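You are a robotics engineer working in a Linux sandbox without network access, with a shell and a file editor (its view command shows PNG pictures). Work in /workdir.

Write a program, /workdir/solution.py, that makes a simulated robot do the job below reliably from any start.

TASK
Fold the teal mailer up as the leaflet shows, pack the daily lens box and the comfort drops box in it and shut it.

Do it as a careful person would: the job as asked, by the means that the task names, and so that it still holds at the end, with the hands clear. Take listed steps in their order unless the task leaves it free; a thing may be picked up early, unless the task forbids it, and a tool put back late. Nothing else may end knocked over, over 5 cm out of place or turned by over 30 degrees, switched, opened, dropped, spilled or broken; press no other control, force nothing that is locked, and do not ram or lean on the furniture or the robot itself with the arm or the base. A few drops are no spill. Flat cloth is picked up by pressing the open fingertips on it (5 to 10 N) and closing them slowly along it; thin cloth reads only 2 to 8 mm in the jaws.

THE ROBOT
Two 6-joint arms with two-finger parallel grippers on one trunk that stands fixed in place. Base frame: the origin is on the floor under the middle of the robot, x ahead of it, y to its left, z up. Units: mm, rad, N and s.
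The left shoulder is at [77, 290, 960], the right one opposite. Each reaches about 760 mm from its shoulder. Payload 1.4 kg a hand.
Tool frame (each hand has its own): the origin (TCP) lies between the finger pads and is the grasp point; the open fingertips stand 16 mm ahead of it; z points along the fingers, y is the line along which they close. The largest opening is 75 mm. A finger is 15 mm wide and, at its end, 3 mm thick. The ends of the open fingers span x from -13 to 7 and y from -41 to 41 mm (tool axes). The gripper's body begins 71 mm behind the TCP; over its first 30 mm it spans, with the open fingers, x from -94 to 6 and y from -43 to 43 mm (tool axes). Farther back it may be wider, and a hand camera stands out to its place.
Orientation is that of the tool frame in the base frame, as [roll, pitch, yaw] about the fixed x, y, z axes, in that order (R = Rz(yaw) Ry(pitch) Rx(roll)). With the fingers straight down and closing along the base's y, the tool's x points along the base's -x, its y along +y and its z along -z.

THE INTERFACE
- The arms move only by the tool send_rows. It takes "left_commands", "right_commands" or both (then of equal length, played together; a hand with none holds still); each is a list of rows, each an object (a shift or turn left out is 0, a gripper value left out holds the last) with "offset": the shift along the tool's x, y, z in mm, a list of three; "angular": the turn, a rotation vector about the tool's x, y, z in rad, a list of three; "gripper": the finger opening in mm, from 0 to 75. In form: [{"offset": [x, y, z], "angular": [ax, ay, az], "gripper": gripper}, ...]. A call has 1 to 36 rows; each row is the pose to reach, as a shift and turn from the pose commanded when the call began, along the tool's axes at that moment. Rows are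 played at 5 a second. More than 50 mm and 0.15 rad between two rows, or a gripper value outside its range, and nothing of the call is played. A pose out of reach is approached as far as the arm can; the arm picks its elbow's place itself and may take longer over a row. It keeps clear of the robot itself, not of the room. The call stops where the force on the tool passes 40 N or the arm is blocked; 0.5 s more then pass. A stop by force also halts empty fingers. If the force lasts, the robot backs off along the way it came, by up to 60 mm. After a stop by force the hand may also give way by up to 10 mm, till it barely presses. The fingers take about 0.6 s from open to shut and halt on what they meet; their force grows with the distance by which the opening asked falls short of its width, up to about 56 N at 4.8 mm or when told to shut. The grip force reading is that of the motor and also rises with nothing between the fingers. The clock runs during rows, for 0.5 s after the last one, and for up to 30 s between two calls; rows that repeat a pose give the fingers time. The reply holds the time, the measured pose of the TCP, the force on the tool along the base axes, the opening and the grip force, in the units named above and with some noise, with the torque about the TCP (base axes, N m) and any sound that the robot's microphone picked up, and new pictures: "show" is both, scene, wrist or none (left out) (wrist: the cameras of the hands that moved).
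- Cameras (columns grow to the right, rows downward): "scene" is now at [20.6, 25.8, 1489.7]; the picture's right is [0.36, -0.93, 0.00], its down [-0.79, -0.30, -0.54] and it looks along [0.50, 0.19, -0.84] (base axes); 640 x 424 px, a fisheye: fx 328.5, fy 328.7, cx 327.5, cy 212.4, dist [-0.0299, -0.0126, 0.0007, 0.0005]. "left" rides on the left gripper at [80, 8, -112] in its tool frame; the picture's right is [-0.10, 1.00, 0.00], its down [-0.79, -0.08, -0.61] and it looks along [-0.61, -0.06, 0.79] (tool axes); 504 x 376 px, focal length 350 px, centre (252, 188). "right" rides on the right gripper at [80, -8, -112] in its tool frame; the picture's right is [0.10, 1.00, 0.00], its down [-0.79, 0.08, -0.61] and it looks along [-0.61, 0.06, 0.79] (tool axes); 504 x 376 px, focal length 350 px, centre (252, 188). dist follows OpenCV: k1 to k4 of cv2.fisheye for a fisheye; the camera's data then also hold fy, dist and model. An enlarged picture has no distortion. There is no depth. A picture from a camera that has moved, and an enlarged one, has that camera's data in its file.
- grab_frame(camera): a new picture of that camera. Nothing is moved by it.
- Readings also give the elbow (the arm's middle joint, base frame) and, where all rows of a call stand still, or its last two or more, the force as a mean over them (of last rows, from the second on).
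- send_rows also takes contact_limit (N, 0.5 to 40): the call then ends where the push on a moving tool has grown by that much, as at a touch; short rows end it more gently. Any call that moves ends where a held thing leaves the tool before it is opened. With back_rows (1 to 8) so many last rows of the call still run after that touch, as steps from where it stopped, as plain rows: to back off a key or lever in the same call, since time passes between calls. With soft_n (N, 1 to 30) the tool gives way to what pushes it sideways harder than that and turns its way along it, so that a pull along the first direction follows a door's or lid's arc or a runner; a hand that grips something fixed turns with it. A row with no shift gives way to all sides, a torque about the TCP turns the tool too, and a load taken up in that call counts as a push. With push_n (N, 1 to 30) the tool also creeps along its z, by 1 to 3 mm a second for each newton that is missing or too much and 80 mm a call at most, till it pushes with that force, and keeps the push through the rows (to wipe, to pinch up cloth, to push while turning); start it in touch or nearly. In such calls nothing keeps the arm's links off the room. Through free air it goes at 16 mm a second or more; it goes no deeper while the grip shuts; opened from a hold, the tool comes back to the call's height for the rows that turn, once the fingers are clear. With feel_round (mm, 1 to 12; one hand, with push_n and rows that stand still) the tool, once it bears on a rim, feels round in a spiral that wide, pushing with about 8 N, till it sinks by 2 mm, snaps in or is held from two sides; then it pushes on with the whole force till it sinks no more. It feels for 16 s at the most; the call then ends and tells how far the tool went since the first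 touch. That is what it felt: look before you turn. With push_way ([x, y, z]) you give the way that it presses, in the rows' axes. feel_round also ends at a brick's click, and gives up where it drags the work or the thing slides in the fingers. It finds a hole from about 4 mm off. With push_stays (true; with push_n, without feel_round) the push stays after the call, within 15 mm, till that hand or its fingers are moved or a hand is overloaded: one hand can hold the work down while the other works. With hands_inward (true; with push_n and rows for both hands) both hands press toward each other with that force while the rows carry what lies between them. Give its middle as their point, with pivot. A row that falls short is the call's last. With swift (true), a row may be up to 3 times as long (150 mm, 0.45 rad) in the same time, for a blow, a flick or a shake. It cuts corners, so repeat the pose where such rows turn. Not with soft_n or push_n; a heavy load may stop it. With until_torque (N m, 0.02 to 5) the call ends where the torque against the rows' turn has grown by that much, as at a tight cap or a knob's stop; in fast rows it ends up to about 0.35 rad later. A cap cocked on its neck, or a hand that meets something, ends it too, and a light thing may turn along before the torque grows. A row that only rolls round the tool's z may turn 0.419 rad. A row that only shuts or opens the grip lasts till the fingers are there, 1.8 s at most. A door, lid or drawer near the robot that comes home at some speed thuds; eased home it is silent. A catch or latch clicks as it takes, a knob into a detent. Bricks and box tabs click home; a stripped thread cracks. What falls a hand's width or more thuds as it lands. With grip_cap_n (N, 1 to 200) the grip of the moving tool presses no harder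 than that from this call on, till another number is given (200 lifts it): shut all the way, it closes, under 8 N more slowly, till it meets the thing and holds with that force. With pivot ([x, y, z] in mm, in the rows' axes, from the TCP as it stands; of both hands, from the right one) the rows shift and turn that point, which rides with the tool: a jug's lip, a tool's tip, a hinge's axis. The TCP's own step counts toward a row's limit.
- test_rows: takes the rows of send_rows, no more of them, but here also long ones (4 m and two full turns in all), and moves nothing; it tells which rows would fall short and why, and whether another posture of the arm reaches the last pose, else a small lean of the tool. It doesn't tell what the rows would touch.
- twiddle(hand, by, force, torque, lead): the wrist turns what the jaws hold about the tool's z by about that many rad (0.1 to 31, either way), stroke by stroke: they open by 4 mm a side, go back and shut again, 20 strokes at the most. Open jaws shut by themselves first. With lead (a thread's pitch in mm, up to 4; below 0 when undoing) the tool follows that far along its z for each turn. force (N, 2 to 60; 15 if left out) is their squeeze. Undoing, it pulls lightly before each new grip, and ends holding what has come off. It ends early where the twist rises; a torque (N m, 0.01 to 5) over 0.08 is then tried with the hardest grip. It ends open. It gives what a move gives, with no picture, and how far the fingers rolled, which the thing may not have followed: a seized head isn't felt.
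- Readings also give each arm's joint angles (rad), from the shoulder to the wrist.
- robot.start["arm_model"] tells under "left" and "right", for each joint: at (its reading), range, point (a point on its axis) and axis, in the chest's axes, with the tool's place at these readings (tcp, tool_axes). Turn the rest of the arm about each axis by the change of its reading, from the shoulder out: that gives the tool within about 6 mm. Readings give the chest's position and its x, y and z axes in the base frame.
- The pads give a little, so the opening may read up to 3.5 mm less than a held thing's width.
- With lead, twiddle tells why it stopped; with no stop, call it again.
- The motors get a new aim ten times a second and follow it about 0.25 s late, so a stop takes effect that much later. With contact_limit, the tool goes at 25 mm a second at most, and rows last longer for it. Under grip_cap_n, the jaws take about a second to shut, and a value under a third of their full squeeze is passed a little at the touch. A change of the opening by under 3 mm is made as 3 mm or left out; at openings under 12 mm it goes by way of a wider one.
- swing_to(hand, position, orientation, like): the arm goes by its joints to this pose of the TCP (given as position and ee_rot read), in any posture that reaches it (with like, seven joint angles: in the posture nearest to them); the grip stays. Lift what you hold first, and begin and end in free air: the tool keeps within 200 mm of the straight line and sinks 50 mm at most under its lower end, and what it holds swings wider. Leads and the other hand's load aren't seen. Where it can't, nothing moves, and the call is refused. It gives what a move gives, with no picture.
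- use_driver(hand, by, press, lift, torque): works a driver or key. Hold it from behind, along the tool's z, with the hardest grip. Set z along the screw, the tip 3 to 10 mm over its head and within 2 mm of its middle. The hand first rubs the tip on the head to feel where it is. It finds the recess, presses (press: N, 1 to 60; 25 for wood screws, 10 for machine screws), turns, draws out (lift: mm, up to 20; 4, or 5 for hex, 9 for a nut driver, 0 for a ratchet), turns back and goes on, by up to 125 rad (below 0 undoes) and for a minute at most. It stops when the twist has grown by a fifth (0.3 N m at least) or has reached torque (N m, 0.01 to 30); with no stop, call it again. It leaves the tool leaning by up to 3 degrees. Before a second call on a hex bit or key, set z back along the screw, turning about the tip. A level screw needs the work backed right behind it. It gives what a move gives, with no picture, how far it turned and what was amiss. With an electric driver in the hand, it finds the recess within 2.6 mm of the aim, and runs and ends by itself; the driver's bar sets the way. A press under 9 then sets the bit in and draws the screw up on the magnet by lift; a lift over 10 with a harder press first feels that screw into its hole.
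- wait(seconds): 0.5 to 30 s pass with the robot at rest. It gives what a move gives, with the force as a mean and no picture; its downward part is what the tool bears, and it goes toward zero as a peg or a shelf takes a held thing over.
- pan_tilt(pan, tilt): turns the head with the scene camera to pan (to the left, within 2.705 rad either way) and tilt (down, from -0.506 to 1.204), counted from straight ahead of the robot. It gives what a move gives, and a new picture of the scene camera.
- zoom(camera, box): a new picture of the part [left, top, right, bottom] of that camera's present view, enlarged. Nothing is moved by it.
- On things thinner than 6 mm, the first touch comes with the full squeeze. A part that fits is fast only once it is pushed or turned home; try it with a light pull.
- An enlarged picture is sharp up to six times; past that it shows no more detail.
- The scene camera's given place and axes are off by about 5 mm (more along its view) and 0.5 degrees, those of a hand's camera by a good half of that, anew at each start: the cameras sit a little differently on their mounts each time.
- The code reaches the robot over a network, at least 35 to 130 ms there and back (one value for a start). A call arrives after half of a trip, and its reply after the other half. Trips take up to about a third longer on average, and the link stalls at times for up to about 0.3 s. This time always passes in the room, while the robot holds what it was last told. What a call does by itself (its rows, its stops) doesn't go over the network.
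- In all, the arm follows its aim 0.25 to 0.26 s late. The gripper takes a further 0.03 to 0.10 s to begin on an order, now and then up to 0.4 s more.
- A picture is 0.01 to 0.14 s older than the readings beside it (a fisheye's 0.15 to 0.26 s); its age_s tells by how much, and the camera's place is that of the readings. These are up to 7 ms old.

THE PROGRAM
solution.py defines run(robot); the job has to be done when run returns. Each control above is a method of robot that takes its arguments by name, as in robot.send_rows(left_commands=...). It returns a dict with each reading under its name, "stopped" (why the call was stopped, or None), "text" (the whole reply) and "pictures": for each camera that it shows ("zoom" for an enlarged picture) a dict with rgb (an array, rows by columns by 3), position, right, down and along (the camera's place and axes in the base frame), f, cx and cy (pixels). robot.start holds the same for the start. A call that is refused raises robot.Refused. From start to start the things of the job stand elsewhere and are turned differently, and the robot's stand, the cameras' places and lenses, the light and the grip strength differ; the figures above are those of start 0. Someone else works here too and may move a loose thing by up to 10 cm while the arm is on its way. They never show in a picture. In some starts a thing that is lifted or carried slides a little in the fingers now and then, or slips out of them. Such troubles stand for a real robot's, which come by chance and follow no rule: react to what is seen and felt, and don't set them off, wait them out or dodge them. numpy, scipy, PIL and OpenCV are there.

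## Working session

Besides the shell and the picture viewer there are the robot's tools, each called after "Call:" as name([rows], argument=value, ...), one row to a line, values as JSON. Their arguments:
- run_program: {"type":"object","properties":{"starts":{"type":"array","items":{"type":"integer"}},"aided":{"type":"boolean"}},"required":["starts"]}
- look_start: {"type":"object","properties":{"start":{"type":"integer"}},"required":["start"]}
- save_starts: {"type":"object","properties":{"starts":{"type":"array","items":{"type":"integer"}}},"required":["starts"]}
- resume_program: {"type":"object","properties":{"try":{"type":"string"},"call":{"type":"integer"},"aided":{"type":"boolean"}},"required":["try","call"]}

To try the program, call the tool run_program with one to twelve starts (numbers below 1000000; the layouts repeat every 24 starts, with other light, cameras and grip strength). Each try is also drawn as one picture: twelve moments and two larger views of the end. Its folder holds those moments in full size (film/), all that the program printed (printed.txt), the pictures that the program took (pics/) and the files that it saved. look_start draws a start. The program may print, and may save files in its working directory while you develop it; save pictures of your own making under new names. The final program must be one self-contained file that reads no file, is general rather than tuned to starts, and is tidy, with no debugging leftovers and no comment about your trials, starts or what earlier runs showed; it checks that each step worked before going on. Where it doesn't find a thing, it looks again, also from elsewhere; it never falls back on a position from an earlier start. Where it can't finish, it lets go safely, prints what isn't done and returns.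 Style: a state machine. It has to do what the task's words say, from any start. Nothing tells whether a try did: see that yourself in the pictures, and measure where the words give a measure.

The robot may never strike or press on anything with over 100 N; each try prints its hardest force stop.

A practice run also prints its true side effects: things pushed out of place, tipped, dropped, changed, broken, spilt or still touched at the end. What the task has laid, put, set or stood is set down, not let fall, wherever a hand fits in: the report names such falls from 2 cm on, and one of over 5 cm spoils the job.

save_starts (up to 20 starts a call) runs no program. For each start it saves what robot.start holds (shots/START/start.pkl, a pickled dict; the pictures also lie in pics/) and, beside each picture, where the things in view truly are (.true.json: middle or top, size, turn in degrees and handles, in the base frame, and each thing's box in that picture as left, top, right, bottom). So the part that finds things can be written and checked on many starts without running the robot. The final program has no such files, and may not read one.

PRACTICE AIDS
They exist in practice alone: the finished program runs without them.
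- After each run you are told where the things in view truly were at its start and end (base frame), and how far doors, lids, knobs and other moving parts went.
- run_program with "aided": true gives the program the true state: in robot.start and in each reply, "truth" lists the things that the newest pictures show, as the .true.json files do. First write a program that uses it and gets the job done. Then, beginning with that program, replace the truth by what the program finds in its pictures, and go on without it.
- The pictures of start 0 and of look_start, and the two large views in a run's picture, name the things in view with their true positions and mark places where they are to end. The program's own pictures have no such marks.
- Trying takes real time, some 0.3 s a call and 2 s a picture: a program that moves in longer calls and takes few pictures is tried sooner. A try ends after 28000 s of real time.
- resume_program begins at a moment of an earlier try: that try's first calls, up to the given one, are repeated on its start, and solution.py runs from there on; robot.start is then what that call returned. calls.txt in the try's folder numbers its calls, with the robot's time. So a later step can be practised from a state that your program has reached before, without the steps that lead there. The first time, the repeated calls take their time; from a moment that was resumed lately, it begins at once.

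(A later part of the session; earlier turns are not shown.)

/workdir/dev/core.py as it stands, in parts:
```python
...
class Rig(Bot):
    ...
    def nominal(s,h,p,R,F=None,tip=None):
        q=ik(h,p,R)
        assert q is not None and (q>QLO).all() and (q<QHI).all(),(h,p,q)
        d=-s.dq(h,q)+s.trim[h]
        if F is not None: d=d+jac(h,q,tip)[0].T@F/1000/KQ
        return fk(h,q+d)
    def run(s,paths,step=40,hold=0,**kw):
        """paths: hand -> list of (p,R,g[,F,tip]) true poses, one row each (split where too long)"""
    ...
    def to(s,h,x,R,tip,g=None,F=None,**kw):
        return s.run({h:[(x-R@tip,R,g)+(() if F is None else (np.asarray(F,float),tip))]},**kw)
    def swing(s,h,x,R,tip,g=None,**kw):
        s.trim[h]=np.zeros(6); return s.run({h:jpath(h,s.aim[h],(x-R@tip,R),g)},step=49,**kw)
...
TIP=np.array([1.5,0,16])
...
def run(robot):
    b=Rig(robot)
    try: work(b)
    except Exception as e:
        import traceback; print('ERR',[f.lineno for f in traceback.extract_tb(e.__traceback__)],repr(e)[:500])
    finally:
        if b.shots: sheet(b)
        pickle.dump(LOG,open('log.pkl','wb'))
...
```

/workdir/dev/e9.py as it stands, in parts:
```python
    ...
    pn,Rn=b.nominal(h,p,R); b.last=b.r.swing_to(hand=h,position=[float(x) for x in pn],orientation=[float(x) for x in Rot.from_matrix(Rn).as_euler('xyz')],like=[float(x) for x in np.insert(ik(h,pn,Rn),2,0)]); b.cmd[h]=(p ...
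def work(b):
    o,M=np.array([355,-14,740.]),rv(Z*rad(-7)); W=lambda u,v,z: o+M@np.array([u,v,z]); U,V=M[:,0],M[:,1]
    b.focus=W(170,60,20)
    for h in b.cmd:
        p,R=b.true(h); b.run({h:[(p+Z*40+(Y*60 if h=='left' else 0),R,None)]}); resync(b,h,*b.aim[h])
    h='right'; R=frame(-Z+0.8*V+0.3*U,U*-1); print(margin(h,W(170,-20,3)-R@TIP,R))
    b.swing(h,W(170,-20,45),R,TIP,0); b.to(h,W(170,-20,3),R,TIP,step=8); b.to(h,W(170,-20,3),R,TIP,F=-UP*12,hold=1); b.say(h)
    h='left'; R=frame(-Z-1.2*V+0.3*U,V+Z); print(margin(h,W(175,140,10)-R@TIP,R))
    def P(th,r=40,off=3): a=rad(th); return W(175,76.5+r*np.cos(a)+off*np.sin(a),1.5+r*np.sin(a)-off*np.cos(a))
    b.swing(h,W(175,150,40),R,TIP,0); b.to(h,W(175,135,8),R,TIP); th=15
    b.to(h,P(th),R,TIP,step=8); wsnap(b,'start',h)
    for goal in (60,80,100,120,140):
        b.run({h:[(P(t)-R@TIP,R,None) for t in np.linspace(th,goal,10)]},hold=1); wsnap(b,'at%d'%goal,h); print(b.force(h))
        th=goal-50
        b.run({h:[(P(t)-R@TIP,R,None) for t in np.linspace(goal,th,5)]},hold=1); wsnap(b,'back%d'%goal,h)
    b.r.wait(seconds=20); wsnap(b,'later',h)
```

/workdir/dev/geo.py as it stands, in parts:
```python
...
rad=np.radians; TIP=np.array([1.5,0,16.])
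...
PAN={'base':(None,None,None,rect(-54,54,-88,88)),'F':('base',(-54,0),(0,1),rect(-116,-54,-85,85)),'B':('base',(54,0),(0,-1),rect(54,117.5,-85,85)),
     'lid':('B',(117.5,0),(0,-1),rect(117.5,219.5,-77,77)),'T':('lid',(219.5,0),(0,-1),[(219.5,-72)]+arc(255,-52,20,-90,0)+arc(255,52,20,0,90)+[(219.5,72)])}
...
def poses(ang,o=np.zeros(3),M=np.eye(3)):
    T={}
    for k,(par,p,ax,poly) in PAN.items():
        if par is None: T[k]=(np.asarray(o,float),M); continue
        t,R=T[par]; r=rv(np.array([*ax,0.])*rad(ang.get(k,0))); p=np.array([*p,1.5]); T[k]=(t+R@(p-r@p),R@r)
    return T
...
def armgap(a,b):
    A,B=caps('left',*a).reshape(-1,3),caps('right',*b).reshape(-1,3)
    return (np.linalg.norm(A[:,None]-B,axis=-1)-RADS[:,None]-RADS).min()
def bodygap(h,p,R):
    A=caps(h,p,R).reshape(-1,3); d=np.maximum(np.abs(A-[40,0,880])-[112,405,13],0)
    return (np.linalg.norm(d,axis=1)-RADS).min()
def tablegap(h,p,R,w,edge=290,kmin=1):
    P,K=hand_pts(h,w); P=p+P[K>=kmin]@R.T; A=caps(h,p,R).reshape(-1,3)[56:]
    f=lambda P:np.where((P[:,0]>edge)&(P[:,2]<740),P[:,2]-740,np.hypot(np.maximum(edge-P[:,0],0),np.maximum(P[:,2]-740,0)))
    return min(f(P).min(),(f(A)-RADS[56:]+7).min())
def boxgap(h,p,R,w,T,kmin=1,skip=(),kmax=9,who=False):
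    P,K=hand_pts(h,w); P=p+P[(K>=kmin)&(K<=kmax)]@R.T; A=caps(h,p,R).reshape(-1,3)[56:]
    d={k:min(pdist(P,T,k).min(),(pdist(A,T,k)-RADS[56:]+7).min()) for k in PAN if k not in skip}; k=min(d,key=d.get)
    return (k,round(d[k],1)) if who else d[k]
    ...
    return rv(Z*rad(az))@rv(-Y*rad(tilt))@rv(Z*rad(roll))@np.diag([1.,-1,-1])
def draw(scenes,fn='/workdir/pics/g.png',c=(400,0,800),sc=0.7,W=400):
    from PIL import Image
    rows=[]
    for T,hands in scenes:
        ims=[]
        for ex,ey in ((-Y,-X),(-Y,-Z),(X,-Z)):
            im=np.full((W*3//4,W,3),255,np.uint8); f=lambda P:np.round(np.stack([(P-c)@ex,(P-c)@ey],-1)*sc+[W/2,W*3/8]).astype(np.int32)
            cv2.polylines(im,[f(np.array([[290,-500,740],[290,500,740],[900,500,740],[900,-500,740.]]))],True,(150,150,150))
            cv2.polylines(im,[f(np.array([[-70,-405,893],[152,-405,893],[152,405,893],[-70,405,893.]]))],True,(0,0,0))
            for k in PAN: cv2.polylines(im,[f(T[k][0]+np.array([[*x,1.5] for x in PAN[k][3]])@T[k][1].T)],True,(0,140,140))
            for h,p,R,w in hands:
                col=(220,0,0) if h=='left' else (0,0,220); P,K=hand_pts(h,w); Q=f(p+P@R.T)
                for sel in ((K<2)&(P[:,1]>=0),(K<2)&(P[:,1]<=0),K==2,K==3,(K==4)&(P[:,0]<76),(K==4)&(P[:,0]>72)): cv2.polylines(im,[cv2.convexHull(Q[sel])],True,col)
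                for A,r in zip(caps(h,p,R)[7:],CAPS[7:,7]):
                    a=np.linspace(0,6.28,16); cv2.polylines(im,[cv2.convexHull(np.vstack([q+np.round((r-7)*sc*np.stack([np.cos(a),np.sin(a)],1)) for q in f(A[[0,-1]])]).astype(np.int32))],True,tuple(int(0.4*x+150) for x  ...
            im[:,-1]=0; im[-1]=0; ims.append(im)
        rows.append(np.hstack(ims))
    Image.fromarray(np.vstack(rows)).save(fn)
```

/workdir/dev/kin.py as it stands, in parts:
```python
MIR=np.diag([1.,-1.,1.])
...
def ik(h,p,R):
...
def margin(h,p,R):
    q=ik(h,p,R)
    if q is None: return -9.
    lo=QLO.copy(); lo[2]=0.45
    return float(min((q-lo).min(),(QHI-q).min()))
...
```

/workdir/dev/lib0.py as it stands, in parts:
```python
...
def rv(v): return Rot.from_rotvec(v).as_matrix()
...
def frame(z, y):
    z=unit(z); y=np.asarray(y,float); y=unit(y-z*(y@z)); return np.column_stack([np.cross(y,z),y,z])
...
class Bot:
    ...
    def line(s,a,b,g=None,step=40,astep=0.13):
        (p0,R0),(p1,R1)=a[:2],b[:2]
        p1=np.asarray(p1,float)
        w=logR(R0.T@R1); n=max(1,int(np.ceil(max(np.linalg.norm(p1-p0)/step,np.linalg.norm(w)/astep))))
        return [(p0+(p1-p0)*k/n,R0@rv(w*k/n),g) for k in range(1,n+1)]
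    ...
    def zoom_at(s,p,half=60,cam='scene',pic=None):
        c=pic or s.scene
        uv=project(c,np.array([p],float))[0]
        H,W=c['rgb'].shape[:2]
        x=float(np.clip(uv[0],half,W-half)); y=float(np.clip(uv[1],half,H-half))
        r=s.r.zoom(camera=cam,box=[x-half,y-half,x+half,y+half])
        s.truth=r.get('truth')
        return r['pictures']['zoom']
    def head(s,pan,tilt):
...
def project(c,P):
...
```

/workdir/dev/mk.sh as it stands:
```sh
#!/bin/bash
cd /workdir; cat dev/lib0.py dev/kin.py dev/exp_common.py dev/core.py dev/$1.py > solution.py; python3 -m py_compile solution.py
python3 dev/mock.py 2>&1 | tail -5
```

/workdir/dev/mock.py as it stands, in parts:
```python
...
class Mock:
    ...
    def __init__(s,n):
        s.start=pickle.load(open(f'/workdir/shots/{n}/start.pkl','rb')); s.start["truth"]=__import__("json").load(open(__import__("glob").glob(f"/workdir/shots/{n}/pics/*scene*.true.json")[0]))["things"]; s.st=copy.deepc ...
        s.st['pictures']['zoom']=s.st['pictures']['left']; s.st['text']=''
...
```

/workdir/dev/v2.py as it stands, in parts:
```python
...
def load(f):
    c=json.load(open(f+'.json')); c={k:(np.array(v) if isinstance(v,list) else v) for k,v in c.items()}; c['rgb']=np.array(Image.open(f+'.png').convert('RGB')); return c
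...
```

Call:
resume_program(try="runs/017_start0", call=61, aided=true)

```text
start 0: the program ran to its end; ended at 117 s after 51 calls; force stops 0; side effects: order mailer lid is still touched; order mailer left dust is still touched; picture: runs/018_start0/film.png
truly, at the start (base frame, mm): teal mailer middle [461.0, -58.0, 741.0], turned -86.0 degrees; daily lens box middle [450.0, 282.0, 750.0], turned 140.0 degrees; teal mailer inside top [465.0, -57.0, 743.0], turned -86.0 degrees; comfort drops box middle [468.0, -362.0, 749.0], turned -164.0 degrees; teal mailer left front ear middle [370.0, 45.0, 741.0], turned to -0.0 degrees (shut 90.0, open 0.0); teal mailer left inner wall middle [448.0, 131.0, 741.0], turned to 0.0 degrees (shut 90.0, open 0.0); teal mailer left wall top middle [450.0, 97.0, 741.0], turned to 0.0 degrees (shut 90.0, open 0.0); teal mailer left outer wall middle [453.0, 62.0, 741.0], turned to -0.0 degrees (shut 90.0, open 0.0); teal mailer front wall middle [376.0, -63.0, 741.0], turned to 0.0 degrees (shut 90.0, open 0.0); teal mailer left back ear middle [537.0, 56.0, 741.0], turned to 0.0 degrees (shut 90.0, open 0.0); mailing box middle [617.0, -518.0, 770.0], turned 155.0 degrees; teal mailer back wall middle [546.0, -52.0, 741.0], turned to -0.0 degrees (shut 90.0, open 0.0); teal mailer right front ear middle [384.0, -172.0, 741.0], turned to -0.0 degrees (shut 90.0, open 0.0); teal mailer left lid wing middle [623.0, 53.0, 741.0], turned to 0.0 degrees (shut 90.0, open 0.0); teal mailer right inner wall middle [473.0, -246.0, 741.0], turned to 0.0 degrees (shut 90.0, open 0.0); teal mailer right outer wall middle [469.0, -177.0, 741.0], turned to -0.0 degrees (shut 90.0, open 0.0)
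truly, at the end (base frame, mm): teal mailer middle [356.0, -14.0, 742.0], turned -97.0 degrees; daily lens box middle [450.0, 282.0, 750.0], turned 140.0 degrees; teal mailer inside top [360.0, -14.0, 743.0], turned -97.0 degrees; comfort drops box middle [468.0, -362.0, 749.0], turned -164.0 degrees; teal mailer left lid wing middle [533.0, 43.0, 765.0], turned to 89.3 degrees (shut 90.0, open 0.0); teal mailer lid middle [524.0, -34.0, 741.0], turned to 0.0 degrees (shut 90.0, open 0.0); teal mailer right lid wing middle [512.0, -133.0, 742.0], turned to 0.1 degrees (shut 90.0, open 0.0); teal mailer back wall middle [441.0, -24.0, 741.0], turned to -0.0 degrees (shut 90.0, open 0.0); teal mailer tuck flap middle [604.0, -43.0, 741.0], turned to 0.0 degrees (shut 90.0, open 0.0); teal mailer left back ear middle [452.0, 85.0, 742.0], turned to 0.0 degrees (shut 90.0, open 0.0); teal mailer right back ear middle [426.0, -131.0, 742.0], turned to 0.1 degrees (shut 90.0, open 0.0); teal mailer left outer wall middle [370.0, 106.0, 742.0], turned to 0.1 degrees (shut 90.0, open 0.0); teal mailer left wall top middle [374.0, 140.0, 742.0], turned to 0.0 degrees (shut 90.0, open 0.0); teal mailer right outer wall middle [342.0, -133.0, 742.0], turned to 0.3 degrees (shut 90.0, open 0.0); teal mailer left inner wall middle [378.0, 174.0, 742.0], turned to -0.0 degrees (shut 90.0, open 0.0); teal mailer right wall top middle [337.0, -167.0, 742.0], turned to 0.0 degrees (shut 90.0, open 0.0)
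truly, parts that move: teal mailer left front ear turns from 90 (shut) to 0 (open) degrees: -0 at the start, -0 to 0.1 on the way, 0.1 at the end; teal mailer left inner wall turns from 90 (shut) to 0 (open) degrees: 0 at the start, 0 to 0 on the way, -0 at the end; teal mailer left wall top turns from 90 (shut) to 0 (open) degrees: 0 at the start, 0 to 0 on the way, 0 at the end; teal mailer left outer wall turns from 90 (shut) to 0 (open) degrees: -0 at the start, -0 to 0.2 on the way, 0.1 at the end; teal mailer front wall turns from 90 (shut) to 0 (open) degrees: 0 at the start, -2.8 to 2.4 on the way, 1.3 at the end; teal mailer left back ear turns from 90 (shut) to 0 (open) degrees: 0 at the start, 0 to 0 on the way, 0 at the end; teal mailer back wall turns from 90 (shut) to 0 (open) degrees: -0 at the start, -0.2 to 12.2 on the way, -0 at the end; teal mailer right front ear turns from 90 (shut) to 0 (open) degrees: -0 at the start, -0 to -0 on the way, 0 at the end
1.1118773513443772
 right t 65.5 p [515.7 -64.5 753.6] e [23.8 15.5 22. ] a [ 4.7 -5.7  0.9] F [-4.9 -3.  19.2] w 0.0
0.34771476462461437
    start M[356.0, -14.0, 742.0] y-97.0 t0 Lw=42
    at60 M[356.0, -14.0, 742.0] y-97.0 t0 Lw=67
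[ 0.5  1.1 -2.1]
    back60 M[356.0, -14.0, 742.0] y-97.0 t0 Lw=47
    at80 M[356.0, -14.0, 742.0] y-97.0 t0 Lw=81
[ 0.2  0.3 -2.3]
    back80 M[356.0, -14.0, 742.0] y-97.0 t0 Lw=49
    at100 M[356.0, -14.0, 742.0] y-97.0 t0 Lw=98
[ 2.7  0.5 -1.9]
    back100 M[356.0, -14.0, 742.0] y-97.0 t0 Lw=61
    at120 M[356.0, -14.0, 742.0] y-97.0 t0 Lw=113
[-3.1  2.5  2. ]
    back120 M[356.0, -14.0, 742.0] y-97.0 t0 Lw=75
    at140 M[356.0, -14.0, 742.0] y-97.0 t0 Lw=131
[-4.3  2.6  2.4]
    back140 M[356.0, -14.0, 742.0] y-97.0 t0 Lw=89
    later M[356.0, -14.0, 742.0] y-97.0 t0 Lw=89
```

```bash
cd /workdir; tail -3 runs/018_start0/calls.txt
python3 - <<'EOF'
s=open('/workdir/dev/e9.py').read()
head=s[:s.index('def work')]
open('/workdir/dev/e10.py','w').write(head+'''def work(b):
    o,M=np.array([355,-14,740.]),rv(Z*rad(-7)); W=lambda u,v,z: o+M@np.array([u,v,z]); U,V=M[:,0],M[:,1]
    h='left'; R=frame(-Z-1.2*V+0.3*U,V+Z)
    def P(th,r=40,off=3): a=rad(th); return W(175,76.5+r*np.cos(a)+off*np.sin(a),1.5+r*np.sin(a)-off*np.cos(a))
    b.cmd[h]=b.nominal(h,P(90)-R@TIP,R)
    def arc(a,c,n=8): b.run({h:[(P(t)-R@TIP,R,None) for t in np.linspace(a,c,n)]},hold=1)
    def look(tag):
        b.truth=b.r.grab_frame(camera=h).get('truth'); print(tag,[t['now'] for t in b.truth if 'left lid wing' in t['name']],b.last['clock'])
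    arc(90,70); look('free')
    for i in range(2): arc(70,140); look('at'); arc(140,70); look('free')
    arc(70,140); look('at'); b.r.wait(seconds=3); arc(140,70); look('free 3s')
    arc(70,140); look('at'); b.r.wait(seconds=30); look('at'); arc(140,70); look('free 30s'); b.r.wait(seconds=30); look('later')
    arc(70,165); look('at'); arc(165,80); look('free')
''')
EOF
dev/mk.sh e10
```

```text
110 95.8 s grab_frame
111 116.4 s wait
112 116.5 s grab_frame
mock ok 38 calls 25 s
```

Call:
resume_program(try="runs/018_start0", call=112, aided=true)

```text
start 0: the program ran to its end; ended at 210 s after 38 calls; force stops 0; side effects: order mailer lid is still touched; picture: runs/019_start0/film.png
truly, at the start (base frame, mm): teal mailer middle [461.0, -58.0, 741.0], turned -86.0 degrees; daily lens box middle [450.0, 282.0, 750.0], turned 140.0 degrees; teal mailer inside top [465.0, -57.0, 743.0], turned -86.0 degrees; comfort drops box middle [468.0, -362.0, 749.0], turned -164.0 degrees; teal mailer left front ear middle [370.0, 45.0, 741.0], turned to -0.0 degrees (shut 90.0, open 0.0); teal mailer left inner wall middle [448.0, 131.0, 741.0], turned to 0.0 degrees (shut 90.0, open 0.0); teal mailer left wall top middle [450.0, 97.0, 741.0], turned to 0.0 degrees (shut 90.0, open 0.0); teal mailer left outer wall middle [453.0, 62.0, 741.0], turned to -0.0 degrees (shut 90.0, open 0.0); teal mailer front wall middle [376.0, -63.0, 741.0], turned to 0.0 degrees (shut 90.0, open 0.0); teal mailer left back ear middle [537.0, 56.0, 741.0], turned to 0.0 degrees (shut 90.0, open 0.0); mailing box middle [617.0, -518.0, 770.0], turned 155.0 degrees; teal mailer back wall middle [546.0, -52.0, 741.0], turned to -0.0 degrees (shut 90.0, open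 0.0); teal mailer right front ear middle [384.0, -172.0, 741.0], turned to -0.0 degrees (shut 90.0, open 0.0); teal mailer left lid wing middle [623.0, 53.0, 741.0], turned to 0.0 degrees (shut 90.0, open 0.0); teal mailer right inner wall middle [473.0, -246.0, 741.0], turned to 0.0 degrees (shut 90.0, open 0.0); teal mailer right outer wall middle [469.0, -177.0, 741.0], turned to -0.0 degrees (shut 90.0, open 0.0)
truly, at the end (base frame, mm): teal mailer middle [356.0, -14.0, 742.0], turned -97.0 degrees; daily lens box middle [450.0, 282.0, 750.0], turned 140.0 degrees; teal mailer inside top [360.0, -14.0, 743.0], turned -97.0 degrees; comfort drops box middle [468.0, -362.0, 749.0], turned -164.0 degrees; teal mailer left lid wing middle [534.0, 45.0, 765.0], turned to 85.1 degrees (shut 90.0, open 0.0); teal mailer lid middle [524.0, -33.0, 741.0], turned to 0.0 degrees (shut 90.0, open 0.0); teal mailer right lid wing middle [513.0, -133.0, 742.0], turned to 0.1 degrees (shut 90.0, open 0.0); teal mailer back wall middle [441.0, -24.0, 741.0], turned to -0.0 degrees (shut 90.0, open 0.0); teal mailer tuck flap middle [604.0, -43.0, 741.0], turned to 0.0 degrees (shut 90.0, open 0.0); teal mailer left back ear middle [452.0, 85.0, 742.0], turned to 0.0 degrees (shut 90.0, open 0.0); teal mailer right back ear middle [427.0, -131.0, 742.0], turned to 0.1 degrees (shut 90.0, open 0.0); teal mailer left outer wall middle [370.0, 106.0, 742.0], turned to 0.1 degrees (shut 90.0, open 0.0); teal mailer left wall top middle [374.0, 140.0, 742.0], turned to -0.0 degrees (shut 90.0, open 0.0); teal mailer right outer wall middle [342.0, -133.0, 742.0], turned to 0.3 degrees (shut 90.0, open 0.0); teal mailer left inner wall middle [378.0, 174.0, 742.0], turned to -0.0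 degrees (shut 90.0, open 0.0); teal mailer right wall top middle [338.0, -167.0, 742.0], turned to -0.0 degrees (shut 90.0, open 0.0)
truly, parts that move: teal mailer left front ear turns from 90 (shut) to 0 (open) degrees: -0 at the start, -0 to 0.1 on the way, 0.1 at the end; teal mailer left inner wall turns from 90 (shut) to 0 (open) degrees: 0 at the start, 0 to 0 on the way, -0 at the end; teal mailer left wall top turns from 90 (shut) to 0 (open) degrees: 0 at the start, 0 to 0 on the way, -0 at the end; teal mailer left outer wall turns from 90 (shut) to 0 (open) degrees: -0 at the start, -0 to 0.1 on the way, 0.1 at the end; teal mailer front wall turns from 90 (shut) to 0 (open) degrees: 0 at the start, 0 to 1.3 on the way, 1.3 at the end; teal mailer left back ear turns from 90 (shut) to 0 (open) degrees: 0 at the start, 0 to 0 on the way, 0 at the end; teal mailer back wall turns from 90 (shut) to 0 (open) degrees: -0 at the start, -0 to -0 on the way, -0 at the end; teal mailer right front ear turns from 90 (shut) to 0 (open) degrees: -0 at the start, -0 to -0 on the way, 0 at the end
free [77.3] 119.0
at [129.9] 121.6
free [76.4] 124.3
at [129.8] 126.9
free [77.7] 129.5
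at [129.3] 132.1
free 3s [76.2] 138.3
at [129.7] 140.9
at [131.2] 140.9
free 30s [78.0] 174.2
later [78.0] 174.2
at [154.6] 207.5
free [85.1] 210.2
```

```bash
cd /workdir; python3 - <<'EOF'
s=open('/workdir/dev/e9.py').read()
head=s[:s.index("    b.swing(h,W(175,150,40)")]
open('/workdir/dev/e10.py','w').write(head+'''    def look(tag):
        b.truth=b.r.grab_frame(camera=h).get('truth'); return [t['now'] for t in b.truth if 'left lid wing' in t['name']]
    b.swing(h,W(175,150,40),R,TIP,0); b.to(h,W(175,140,8),R,TIP); print(look(''))
    def fold(goal,hold=0):
        b.run({h:[(P(t)-R@TIP,R,None) for t in np.linspace(12,goal,14)]},hold=1)
        if hold: b.r.wait(seconds=hold)
        a=look('')
        b.run({h:[(P(t)-R@TIP,R,None) for t in np.linspace(goal,12,12)]+[(W(175,140,8)-R@TIP,R,None)]},hold=1)
        print('peak',a,'hold',hold,'rest',look(''))
    fold(70); fold(100); fold(100); fold(100,30); fold(135); fold(135); fold(135,3); fold(135,30); b.r.wait(seconds=30); print('later',look('')); fold(170); fold(170,30)
''')
EOF
dev/mk.sh e10
```

```text
mock ok 0 calls 0 s
```

Call:
resume_program(try="runs/017_start0", call=61, aided=true)

```text
start 0: the program ran to its end; ended at 270 s after 83 calls; force stops 0; side effects: order mailer lid is still touched; picture: runs/020_start0/film.png
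truly, at the start (base frame, mm): teal mailer middle [461.0, -58.0, 741.0], turned -86.0 degrees; daily lens box middle [450.0, 282.0, 750.0], turned 140.0 degrees; teal mailer inside top [465.0, -57.0, 743.0], turned -86.0 degrees; comfort drops box middle [468.0, -362.0, 749.0], turned -164.0 degrees; teal mailer left front ear middle [370.0, 45.0, 741.0], turned to -0.0 degrees (shut 90.0, open 0.0); teal mailer left inner wall middle [448.0, 131.0, 741.0], turned to 0.0 degrees (shut 90.0, open 0.0); teal mailer left wall top middle [450.0, 97.0, 741.0], turned to 0.0 degrees (shut 90.0, open 0.0); teal mailer left outer wall middle [453.0, 62.0, 741.0], turned to -0.0 degrees (shut 90.0, open 0.0); teal mailer front wall middle [376.0, -63.0, 741.0], turned to 0.0 degrees (shut 90.0, open 0.0); teal mailer left back ear middle [537.0, 56.0, 741.0], turned to 0.0 degrees (shut 90.0, open 0.0); mailing box middle [617.0, -518.0, 770.0], turned 155.0 degrees; teal mailer back wall middle [546.0, -52.0, 741.0], turned to -0.0 degrees (shut 90.0, open 0.0); teal mailer right front ear middle [384.0, -172.0, 741.0], turned to -0.0 degrees (shut 90.0, open 0.0); teal mailer left lid wing middle [623.0, 53.0, 741.0], turned to 0.0 degrees (shut 90.0, open 0.0); teal mailer right inner wall middle [473.0, -246.0, 741.0], turned to 0.0 degrees (shut 90.0, open 0.0); teal mailer right outer wall middle [469.0, -177.0, 741.0], turned to -0.0 degrees (shut 90.0, open 0.0)
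truly, at the end (base frame, mm): teal mailer middle [356.0, -14.0, 742.0], turned -97.0 degrees; daily lens box middle [450.0, 282.0, 750.0], turned 140.0 degrees; teal mailer inside top [360.0, -14.0, 743.0], turned -97.0 degrees; comfort drops box middle [468.0, -362.0, 749.0], turned -164.0 degrees; teal mailer lid middle [524.0, -33.0, 741.0], turned to 0.0 degrees (shut 90.0, open 0.0); teal mailer right lid wing middle [513.0, -133.0, 742.0], turned to 0.1 degrees (shut 90.0, open 0.0); teal mailer left lid wing middle [533.0, 40.0, 765.0], turned to 96.5 degrees (shut 90.0, open 0.0); teal mailer back wall middle [441.0, -24.0, 741.0], turned to -0.0 degrees (shut 90.0, open 0.0); teal mailer tuck flap middle [604.0, -43.0, 742.0], turned to 0.0 degrees (shut 90.0, open 0.0); teal mailer left back ear middle [452.0, 85.0, 742.0], turned to 0.0 degrees (shut 90.0, open 0.0); teal mailer right back ear middle [427.0, -131.0, 742.0], turned to 0.1 degrees (shut 90.0, open 0.0); teal mailer left wall top middle [374.0, 140.0, 742.0], turned to -0.0 degrees (shut 90.0, open 0.0); teal mailer left inner wall middle [378.0, 174.0, 742.0], turned to -0.0 degrees (shut 90.0, open 0.0); teal mailer left outer wall middle [370.0, 106.0, 742.0], turned to 0.1 degrees (shut 90.0, open 0.0); teal mailer right outer wall middle [342.0, -133.0, 742.0], turned to 0.3 degrees (shut 90.0, open 0.0); teal mailer right wall top middle [338.0, -167.0, 742.0], turned to -0.0 degrees (shut 90.0, open 0.0)
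truly, parts that move: teal mailer left front ear turns from 90 (shut) to 0 (open) degrees: -0 at the start, -0 to 0.1 on the way, 0.1 at the end; teal mailer left inner wall turns from 90 (shut) to 0 (open) degrees: 0 at the start, 0 to 0 on the way, -0 at the end; teal mailer left wall top turns from 90 (shut) to 0 (open) degrees: 0 at the start, 0 to 0 on the way, -0 at the end; teal mailer left outer wall turns from 90 (shut) to 0 (open) degrees: -0 at the start, -0 to 0.1 on the way, 0.1 at the end; teal mailer front wall turns from 90 (shut) to 0 (open) degrees: 0 at the start, 0 to 1.3 on the way, 1.2 at the end; teal mailer left back ear turns from 90 (shut) to 0 (open) degrees: 0 at the start, 0 to 0 on the way, 0 at the end; teal mailer back wall turns from 90 (shut) to 0 (open) degrees: -0 at the start, -0 to -0 on the way, -0 at the end; teal mailer right front ear turns from 90 (shut) to 0 (open) degrees: -0 at the start, -0 to -0 on the way, 0 at the end
1.1118773513443772
 right t 65.5 p [515.7 -64.5 753.6] e [23.8 15.5 22. ] a [ 4.7 -5.7  0.9] F [-4.9 -3.  19.2] w 0.0
0.34771476462461437
[35.1]
peak [72.0] hold 0 rest [47.0]
peak [97.0] hold 0 rest [50.3]
peak [97.6] hold 0 rest [52.3]
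peak [97.5] hold 30 rest [55.7]
peak [125.5] hold 0 rest [64.9]
peak [126.7] hold 0 rest [69.1]
peak [126.3] hold 3 rest [73.6]
peak [128.6] hold 30 rest [76.3]
later [76.3]
peak [161.4] hold 0 rest [86.2]
peak [161.0] hold 30 rest [96.5]
```

View /workdir/runs/018_start0/sheet.png

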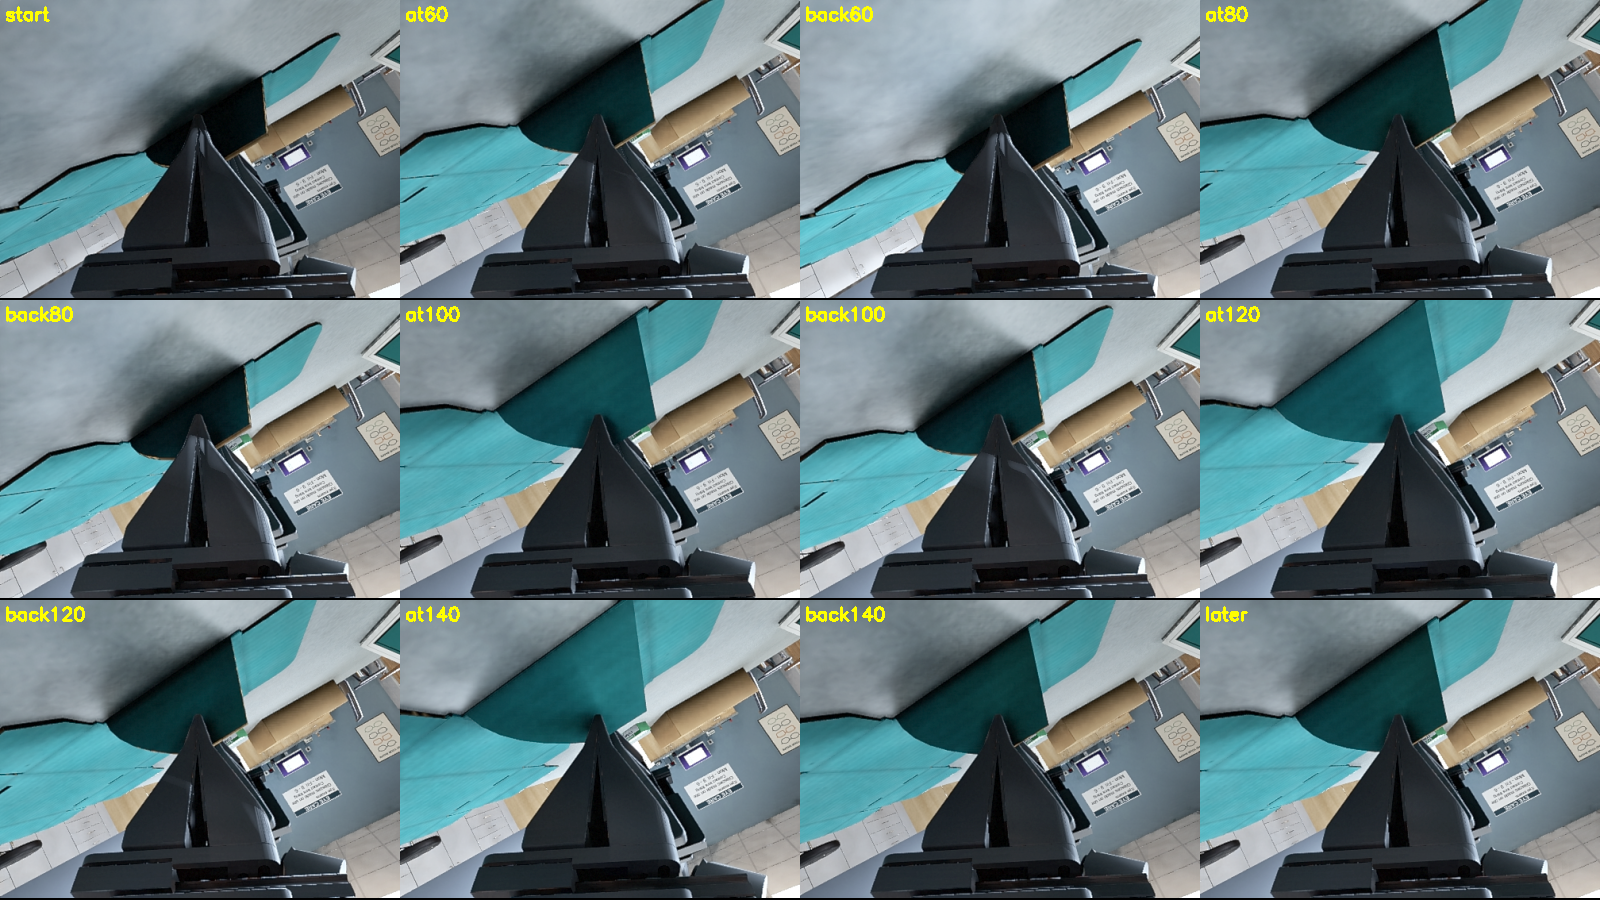

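```bash
cd /workdir
cat > dev/t11.py <<'EOF'
exec(open('/workdir/dev/geo.py').read())
import glob
np.set_printoptions(precision=1)
for run in ('009','017','018','020'):
    L=pickle.load(open(f'runs/{run}_start0/log.pkl','rb'))
    for h in ('left','right'):
        rows=[x for x in L if x[0]==h]; E=[];S=[];Q=[]
        for a,c in zip(rows,rows[1:]):
            qa,qc=ik(h,*a[1]),ik(h,*c[1]); qm=ik(h,*c[2]); E.append(qc-qm); S.append(np.where(np.abs(qc-qa)>0.06,np.sign(qc-qa),0)); Q.append(qm)
        if len(E)<8: continue
        E=np.array(E)*1000;S=np.array(S)
        print(run,h,len(E))
        for sg in (1,-1):
            print('  ',sg,' '.join('%6.1f+-%4.1f'%(np.median(E[S[:,j]==sg,j]),1.5*np.median(np.abs(E[S[:,j]==sg,j]-np.median(E[S[:,j]==sg,j])))) if (S[:,j]==sg).sum()>1 else '     --     ' for j in range(6)))
EOF
python3 dev/t11.py
```

```text
009 left 9
   1    1.4+- 3.7   -6.9+-11.9   -0.5+- 4.1    6.8+- 8.5   10.8+- 3.2   10.6+- 3.5
   -1    0.7+- 1.2  -10.3+- 1.3   -4.7+-15.3   -5.0+-10.8  -11.0+- 5.3  -11.7+- 3.0
009 right 42
   1    0.5+- 2.0    5.0+- 4.3    3.2+- 4.0    9.3+- 8.3   10.2+- 3.1   11.6+- 1.9
   -1   -0.7+- 1.5   -4.0+- 4.9    0.1+- 5.5  -11.5+- 8.5  -11.5+- 4.3   -8.7+- 2.8
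017 right 13
   1    7.3+- 0.0   11.0+- 5.6   11.0+- 2.3    8.0+- 1.2      --        18.8+- 7.4
   -1      --         3.5+-13.7   -2.0+- 1.7  -12.7+-17.3      --           --     
018 left 13
   1    1.4+- 0.6    4.1+- 0.1      --        11.3+- 2.2      --         4.9+- 2.4
   -1   -0.3+- 3.4      --           --        -5.1+-10.1      --       -10.1+- 6.1
020 left 22
   1    2.4+- 1.7    5.9+- 0.9      --         5.3+-10.4    9.6+- 6.0    6.3+- 3.0
   -1   -0.0+- 1.8   -3.9+- 1.2      --        -9.6+- 6.7  -13.6+- 3.2   -8.8+- 7.6
```

```bash
cd /workdir; cat > dev/t12.py <<'EOF'
exec(open('/workdir/dev/geo.py').read())
import json,glob
from PIL import Image
ims=[]
for n in range(12):
    s=pickle.load(open(f'shots/{n}/start.pkl','rb')); c=s['pictures']['scene']
    Xg,Yg=np.meshgrid(np.arange(900,200,-3.),np.arange(600,-600,-3.),indexing='ij'); uv=project(c,np.stack([Xg,Yg,Xg*0+740],-1)).astype(np.float32)
    o=np.ascontiguousarray(cv2.remap(c['rgb'],uv[...,0],uv[...,1],cv2.INTER_CUBIC))
    T=poses({},np.array([378,0,740.]))
    for k in PAN: cv2.polylines(o,[np.array([[(600-p[1])/3,(900-378-p[0])/3] for p in PAN[k][3]]).round().astype(np.int32)],True,(255,255,0))
    for y0 in (0,380): cv2.line(o,(y0,int((900-290)/3)),(y0+20,int((900-290)/3)),(255,0,0))
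    cv2.putText(o,str(n),(5,20),0,0.6,(255,0,0),2); ims.append(o)
    print(n,s['chest position'],end='; ')
Image.fromarray(np.vstack([np.hstack(ims[i:i+4]) for i in (0,4,8)])).save('pics/g.png')
EOF
python3 dev/t12.py
```

```text
0 [0.0, -0.1, 960.0]; 1 [-0.0, 0.1, 960.0]; 2 [0.1, -0.0, 960.2]; 3 [-0.0, 0.1, 960.2]; 4 [0.1, 0.1, 960.0]; 5 [-0.1, 0.1, 960.0]; 6 [0.1, -0.1, 960.1]; 7 [0.1, 0.0, 960.0]; 8 [-0.1, -0.0, 960.0]; 9 [-0.2, -0.1, 960.0]; 10 [0.1, -0.1, 960.0]; 11 [-0.1, 0.1, 960.0]; 
```

View /workdir/pics/g.png

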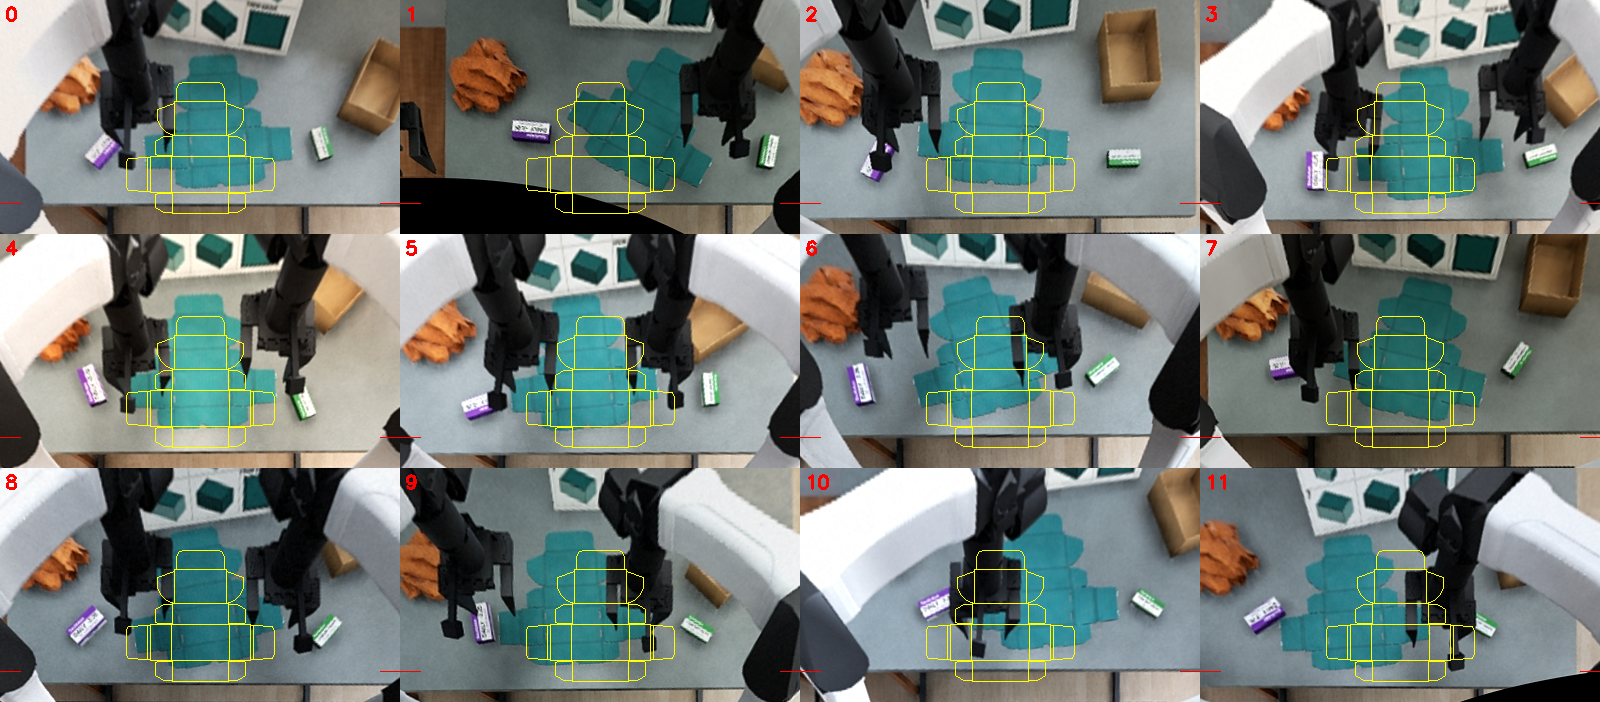

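```bash
cd /workdir; cat >> dev/geo.py <<'EOF'
def lean(az,tilt,cam):
    a=rad(az); return rv(np.array([np.sin(a),-np.cos(a),0])*rad(tilt))@rv(Z*rad(cam))@np.diag([1.,-1,-1])
def mir(h,R): return R if h=='left' else MIR@R@MIR
def corner(R,n,w=0,finger=None):
    """fingertip corner farthest along n"""
    ys=(-w/2-2.5,w/2+2.5) if finger is None else (finger*w/2,finger*(w/2+2.5))
    C=np.array([[x,y,16.] for x in (-4,7) for y in ys]); return C[np.argmax(C@R.T@n)]
def search(f,x0,sc,n=300,seed=0):
    g=np.random.default_rng(seed); x=np.array(x0,float); b=f(x); sc=np.array(sc,float)
    for i in range(n):
        y=x+sc*g.normal(size=len(x))*(1.5*(1-i/n)+0.1)*(g.random(len(x))<0.6); v=f(y)
        if v>b: x,b=y,v
    return x,b
def soft(v,k=4.):
    v=np.array(v,float); m=v.min(); return m-k*np.log(np.exp(-(v-m)/k).sum())
def gaps(h,p,R,w,T,other=None,skip=(),kmin=1):
    m=margin(h,p,R)
    if m<-1: return [-200]*5
    return [m*80,bodygap(h,p,R)+5,tablegap(h,p,R,w),boxgap(h,p,R,w,T,kmin,skip),99 if other is None else (armgap((p,R),other) if h=='left' else armgap(other,(p,R)))]
EOF
cat > dev/t13.py <<'EOF'
exec(open('/workdir/dev/geo.py').read())
o=np.array([378,0,740.])
def Bp(th,w=20):
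    a=rad(th); r=X*np.cos(a)+Z*np.sin(a); n=-X*np.sin(a)+Z*np.cos(a)
    R=frame([np.tan(rad(10)),-1,-np.tan(rad(20))],-n); x=o+[54,54,1.5]+120*r-1.5*n; return x-R@[7,w/2,16],R
for th in (8,14,40,70,100,120,135,152):
    p,R=Bp(th); print(th,np.round(gaps('left',p,R,20,poses({'B':th},o),skip=('lid','Lw'))),np.degrees(ik('left',p,R)).round())
for top in (135,142):
  T=poses({'B':top},o); Bs=[Bp(t) for t in (100,top)]
  def f(x,show=False):
    R=mir('right',lean(*x[2:])); p=o+[x[0],-x[1],3]-R@corner(R,-Z); g=gaps('right',p,R,0,T,Bs[1],skip=('base',)); g.append(boxgap('right',p,R,0,poses({},o),1)+8)
    if show: print(top,x.round(),np.round(g))
    return soft(g)-0.5*max(0,-30-x[0])-0.5*max(0,x[1]-45)
  for x0 in ([-25,35,-25,50,180],[-25,40,-70,45,100],[-25,30,-30,55,90]):
    x,b=search(f,x0,[5,8,12,6,15],200); f(x,True)
EOF
time python3 dev/t13.py
```

```text
8 [ 34. 209.  15.  30.  99.] [ 8. 71. 71. -3. 27. 36.]
14 [ 35. 212.  29.  28.  99.] [ 9. 67. 74. -3. 27. 30.]
40 [ 36. 225.  52.  20.  99.] [10. 51. 91. -6. 28.  5.]
70 [ 39. 219.  68.  10.  99.] [ 13.  32. 114. -14.  30. -22.]
100 [ 44. 157.  73.   3.  99.] [ 18.  19. 137. -28.  33. -46.]
120 [34. 99. 66.  2. 99.] [ 21.  17. 151. -43.  36. -61.]
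135 [22. 53. 57.  6. 99.] [ 23.  23. 159. -59.  38. -73.]
152 [ 8.  4. 45. 11. 99.] [ 26.  40. 164. -82.  40. -87.]
135 [-30.  10. -76.  40. 153.] [ 73. 110.  31.   0.  77.  36.]
135 [-33.  23. -14.  46.  79.] [61. 11. 26. 10. 23. 31.]
135 [-30.  38. -81.  53.  30.] [ 21.  48.  22.   1. 106.  27.]
142 [-15.  40. -11.  40. 176.] [61. 84. 35.  1. 60. 40.]
142 [ -29.   14. -118.   33.  134.] [ 69. 167.  34.   1.  76.  39.]
142 [-21.  25. -74.  44.  58.] [50. 81. 30.  0. 66. 35.]
real	0m16.538s
user	0m16.561s
sys	0m0.063s
```

```bash
cd /workdir; cat > dev/t13.py <<'EOF'
exec(open('/workdir/dev/geo.py').read())
o=np.array([378,0,740.])
def Bp(th,w=20):
    a=rad(th); r=X*np.cos(a)+Z*np.sin(a); n=-X*np.sin(a)+Z*np.cos(a)
    R=frame([np.tan(rad(10)),-1,-np.tan(rad(20))],-n); x=o+[54,54,1.5]+120*r-1.5*n; return x-R@[7,w/2,16],R
print('presser, back wall stage 1')
T=poses({'B':112},o)
def f(x,show=False):
    R=mir('right',lean(*x[2:])); p=o+[x[0],-x[1],3]-R@corner(R,-Z); g=gaps('right',p,R,0,T,Bp(105),skip=('base',)); g.append(boxgap('right',p,R,0,poses({},o),1)+8)
    if show: print(x.round(),np.round(g))
    return soft(g)-0.7*max(0,-15-x[0])-0.5*max(0,x[1]-25)-0.5*max(0,x[3]-35)
for x0 in ([-15,25,-25,35,180],[-15,25,-50,35,100]):
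    x,b=search(f,x0,[5,8,12,6,15],200); f(x,True)
print('stage 2 pusher')
Ra=mir('right',lean(-90,10,180)); Ra=mir('right',lean(0,8,180)); A=(o+[0,-180,3]-Ra@TIP,Ra)
print(np.round(gaps('right',*A,75,poses({'B':150},o),skip=('Ro','Ri','Rt'))))
for th in (45,70,100,125,152):
  for az,tilt in ((-85,65),(-90,60)):
    a=rad(th); r=X*np.cos(a)+Z*np.sin(a); n=-X*np.sin(a)+Z*np.cos(a); R=lean(az,tilt,az-90); x=o+[54,54,1.5]+115*r-1.5*n; p=x-R@corner(R,n)
    T=poses({'B':th},o); print(th,np.round(gaps('left',p,R,0,T,A,skip=('lid','Lw'))),boxgap('left',p,R,0,T,who=True)[1],end=' | ')
  print()
print('front wall')
def Fp(th,t,be,w,v=-22,D=18):
    a=rad(th); r=-X*np.cos(a)+Z*np.sin(a); n=X*np.sin(a)+Z*np.cos(a); e=rad(90-t); k=X*np.cos(e)-Z*np.sin(e)
    R=frame(k*np.cos(rad(be))+Y*np.sin(rad(be)),np.cross(Y,k)); P=o+[-54,v,1.5]+62*r-1.5*n+D*(k if th<90-t else -r)
    return P-R@[7,w/2,16],R
KF=[(0,30,20,75),(30,30,22,75),(60,28,25,75),(90,20,28,50),(120,15,30,30),(150,10,30,30)]
def f(x,show=False):
    R=lean(*x[2:]); p=o+[x[0],x[1],3]-R@corner(R,-Z); g=[]
    for k in KF[3:]: g+=gaps('left',p,R,0,poses({'B':90,'F':k[0],'Lw':12},o),Fp(*k),skip=('base','Lo'))
    if show: print(x.round(),np.round(g))
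    return soft(g)-0.7*max(0,x[0]-18)-0.3*max(0,x[1]-50)
for x0 in ([15,60,-80,45,100],[15,50,-70,50,110]):
    x,b=search(f,x0,[3,8,8,5,12],120); f(x,True)
R=lean(*x[2:]); A=(o+[x[0],x[1],3]-R@corner(R,-Z),R)
for k in KF: p,R=Fp(*k); print(k,R[:,0].round(1),np.round(gaps('right',p,R,k[3],poses({'B':90,'F':k[0]},o),A,skip=('F',),kmin=0)))
EOF
time python3 dev/t13.py
```

```text
presser, back wall stage 1
[-15.  22.  -7.  48. 243.] [23. 32. 26. 22. 95. 31.]
[-12.   8. -25.  36.  72.] [71. 60. 33. 32. 38. 38.]
stage 2 pusher
[ 85. 109.  45.  15.  99.]
45 [ 37. 224.  77.  22. 204.] -1.1 | 45 [ 41. 227.  86.  16. 203.] -0.7 | 
70 [ 37. 217. 105.  28. 190.] -0.7 | 70 [ 41. 228. 113.  23. 190.] -1.0 | 
100 [ 38. 158. 115.  24. 185.] -1.1 | 100 [ 42. 170. 123.  21. 184.] 2.4 | 
125 [ 40. 112.  97.  31. 186.] 2.9 | 125 [ 43. 122. 105.  32. 185.] 8.0 | 
152 [ 41.  77.  57.  36. 193.] 7.4 | 152 [ 44.  86.  65.  40. 192.] 12.4 | 
front wall
[ 17.  40. -78.  41.  69.] [ 65. 141.  32.   5.  19.  65. 141.  32.   5.  20.  65. 141.  32.   2.   6.]
[ 11.  49. -74.  41.  93.] [ 68. 149.  34.   6.  22.  68. 149.  34.   4.  15.  68. 149.  34.   3.  13.]
(0, 30, 20, 75) [ 0.2 -0.9 -0.3] [52. 21. 44. 19. 48.]
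(30, 30, 22, 75) [ 0.2 -0.9 -0.3] [52. 41. 59. 46. 47.]
(60, 28, 25, 75) [ 0.2 -0.9 -0.4] [55. 78. 70. 43. 35.]
(90, 20, 28, 50) [ 0.2 -0.9 -0.4] [ 63. 112.  77.  42.  22.]
(120, 15, 30, 30) [ 0.1 -0.9 -0.5] [ 69. 135.  73.  37.  15.]
(150, 10, 30, 30) [ 0.1 -0.9 -0.5] [ 80. 162.  60.  13.  13.]
real	0m11.293s
user	0m11.330s
sys	0m0.068s
```

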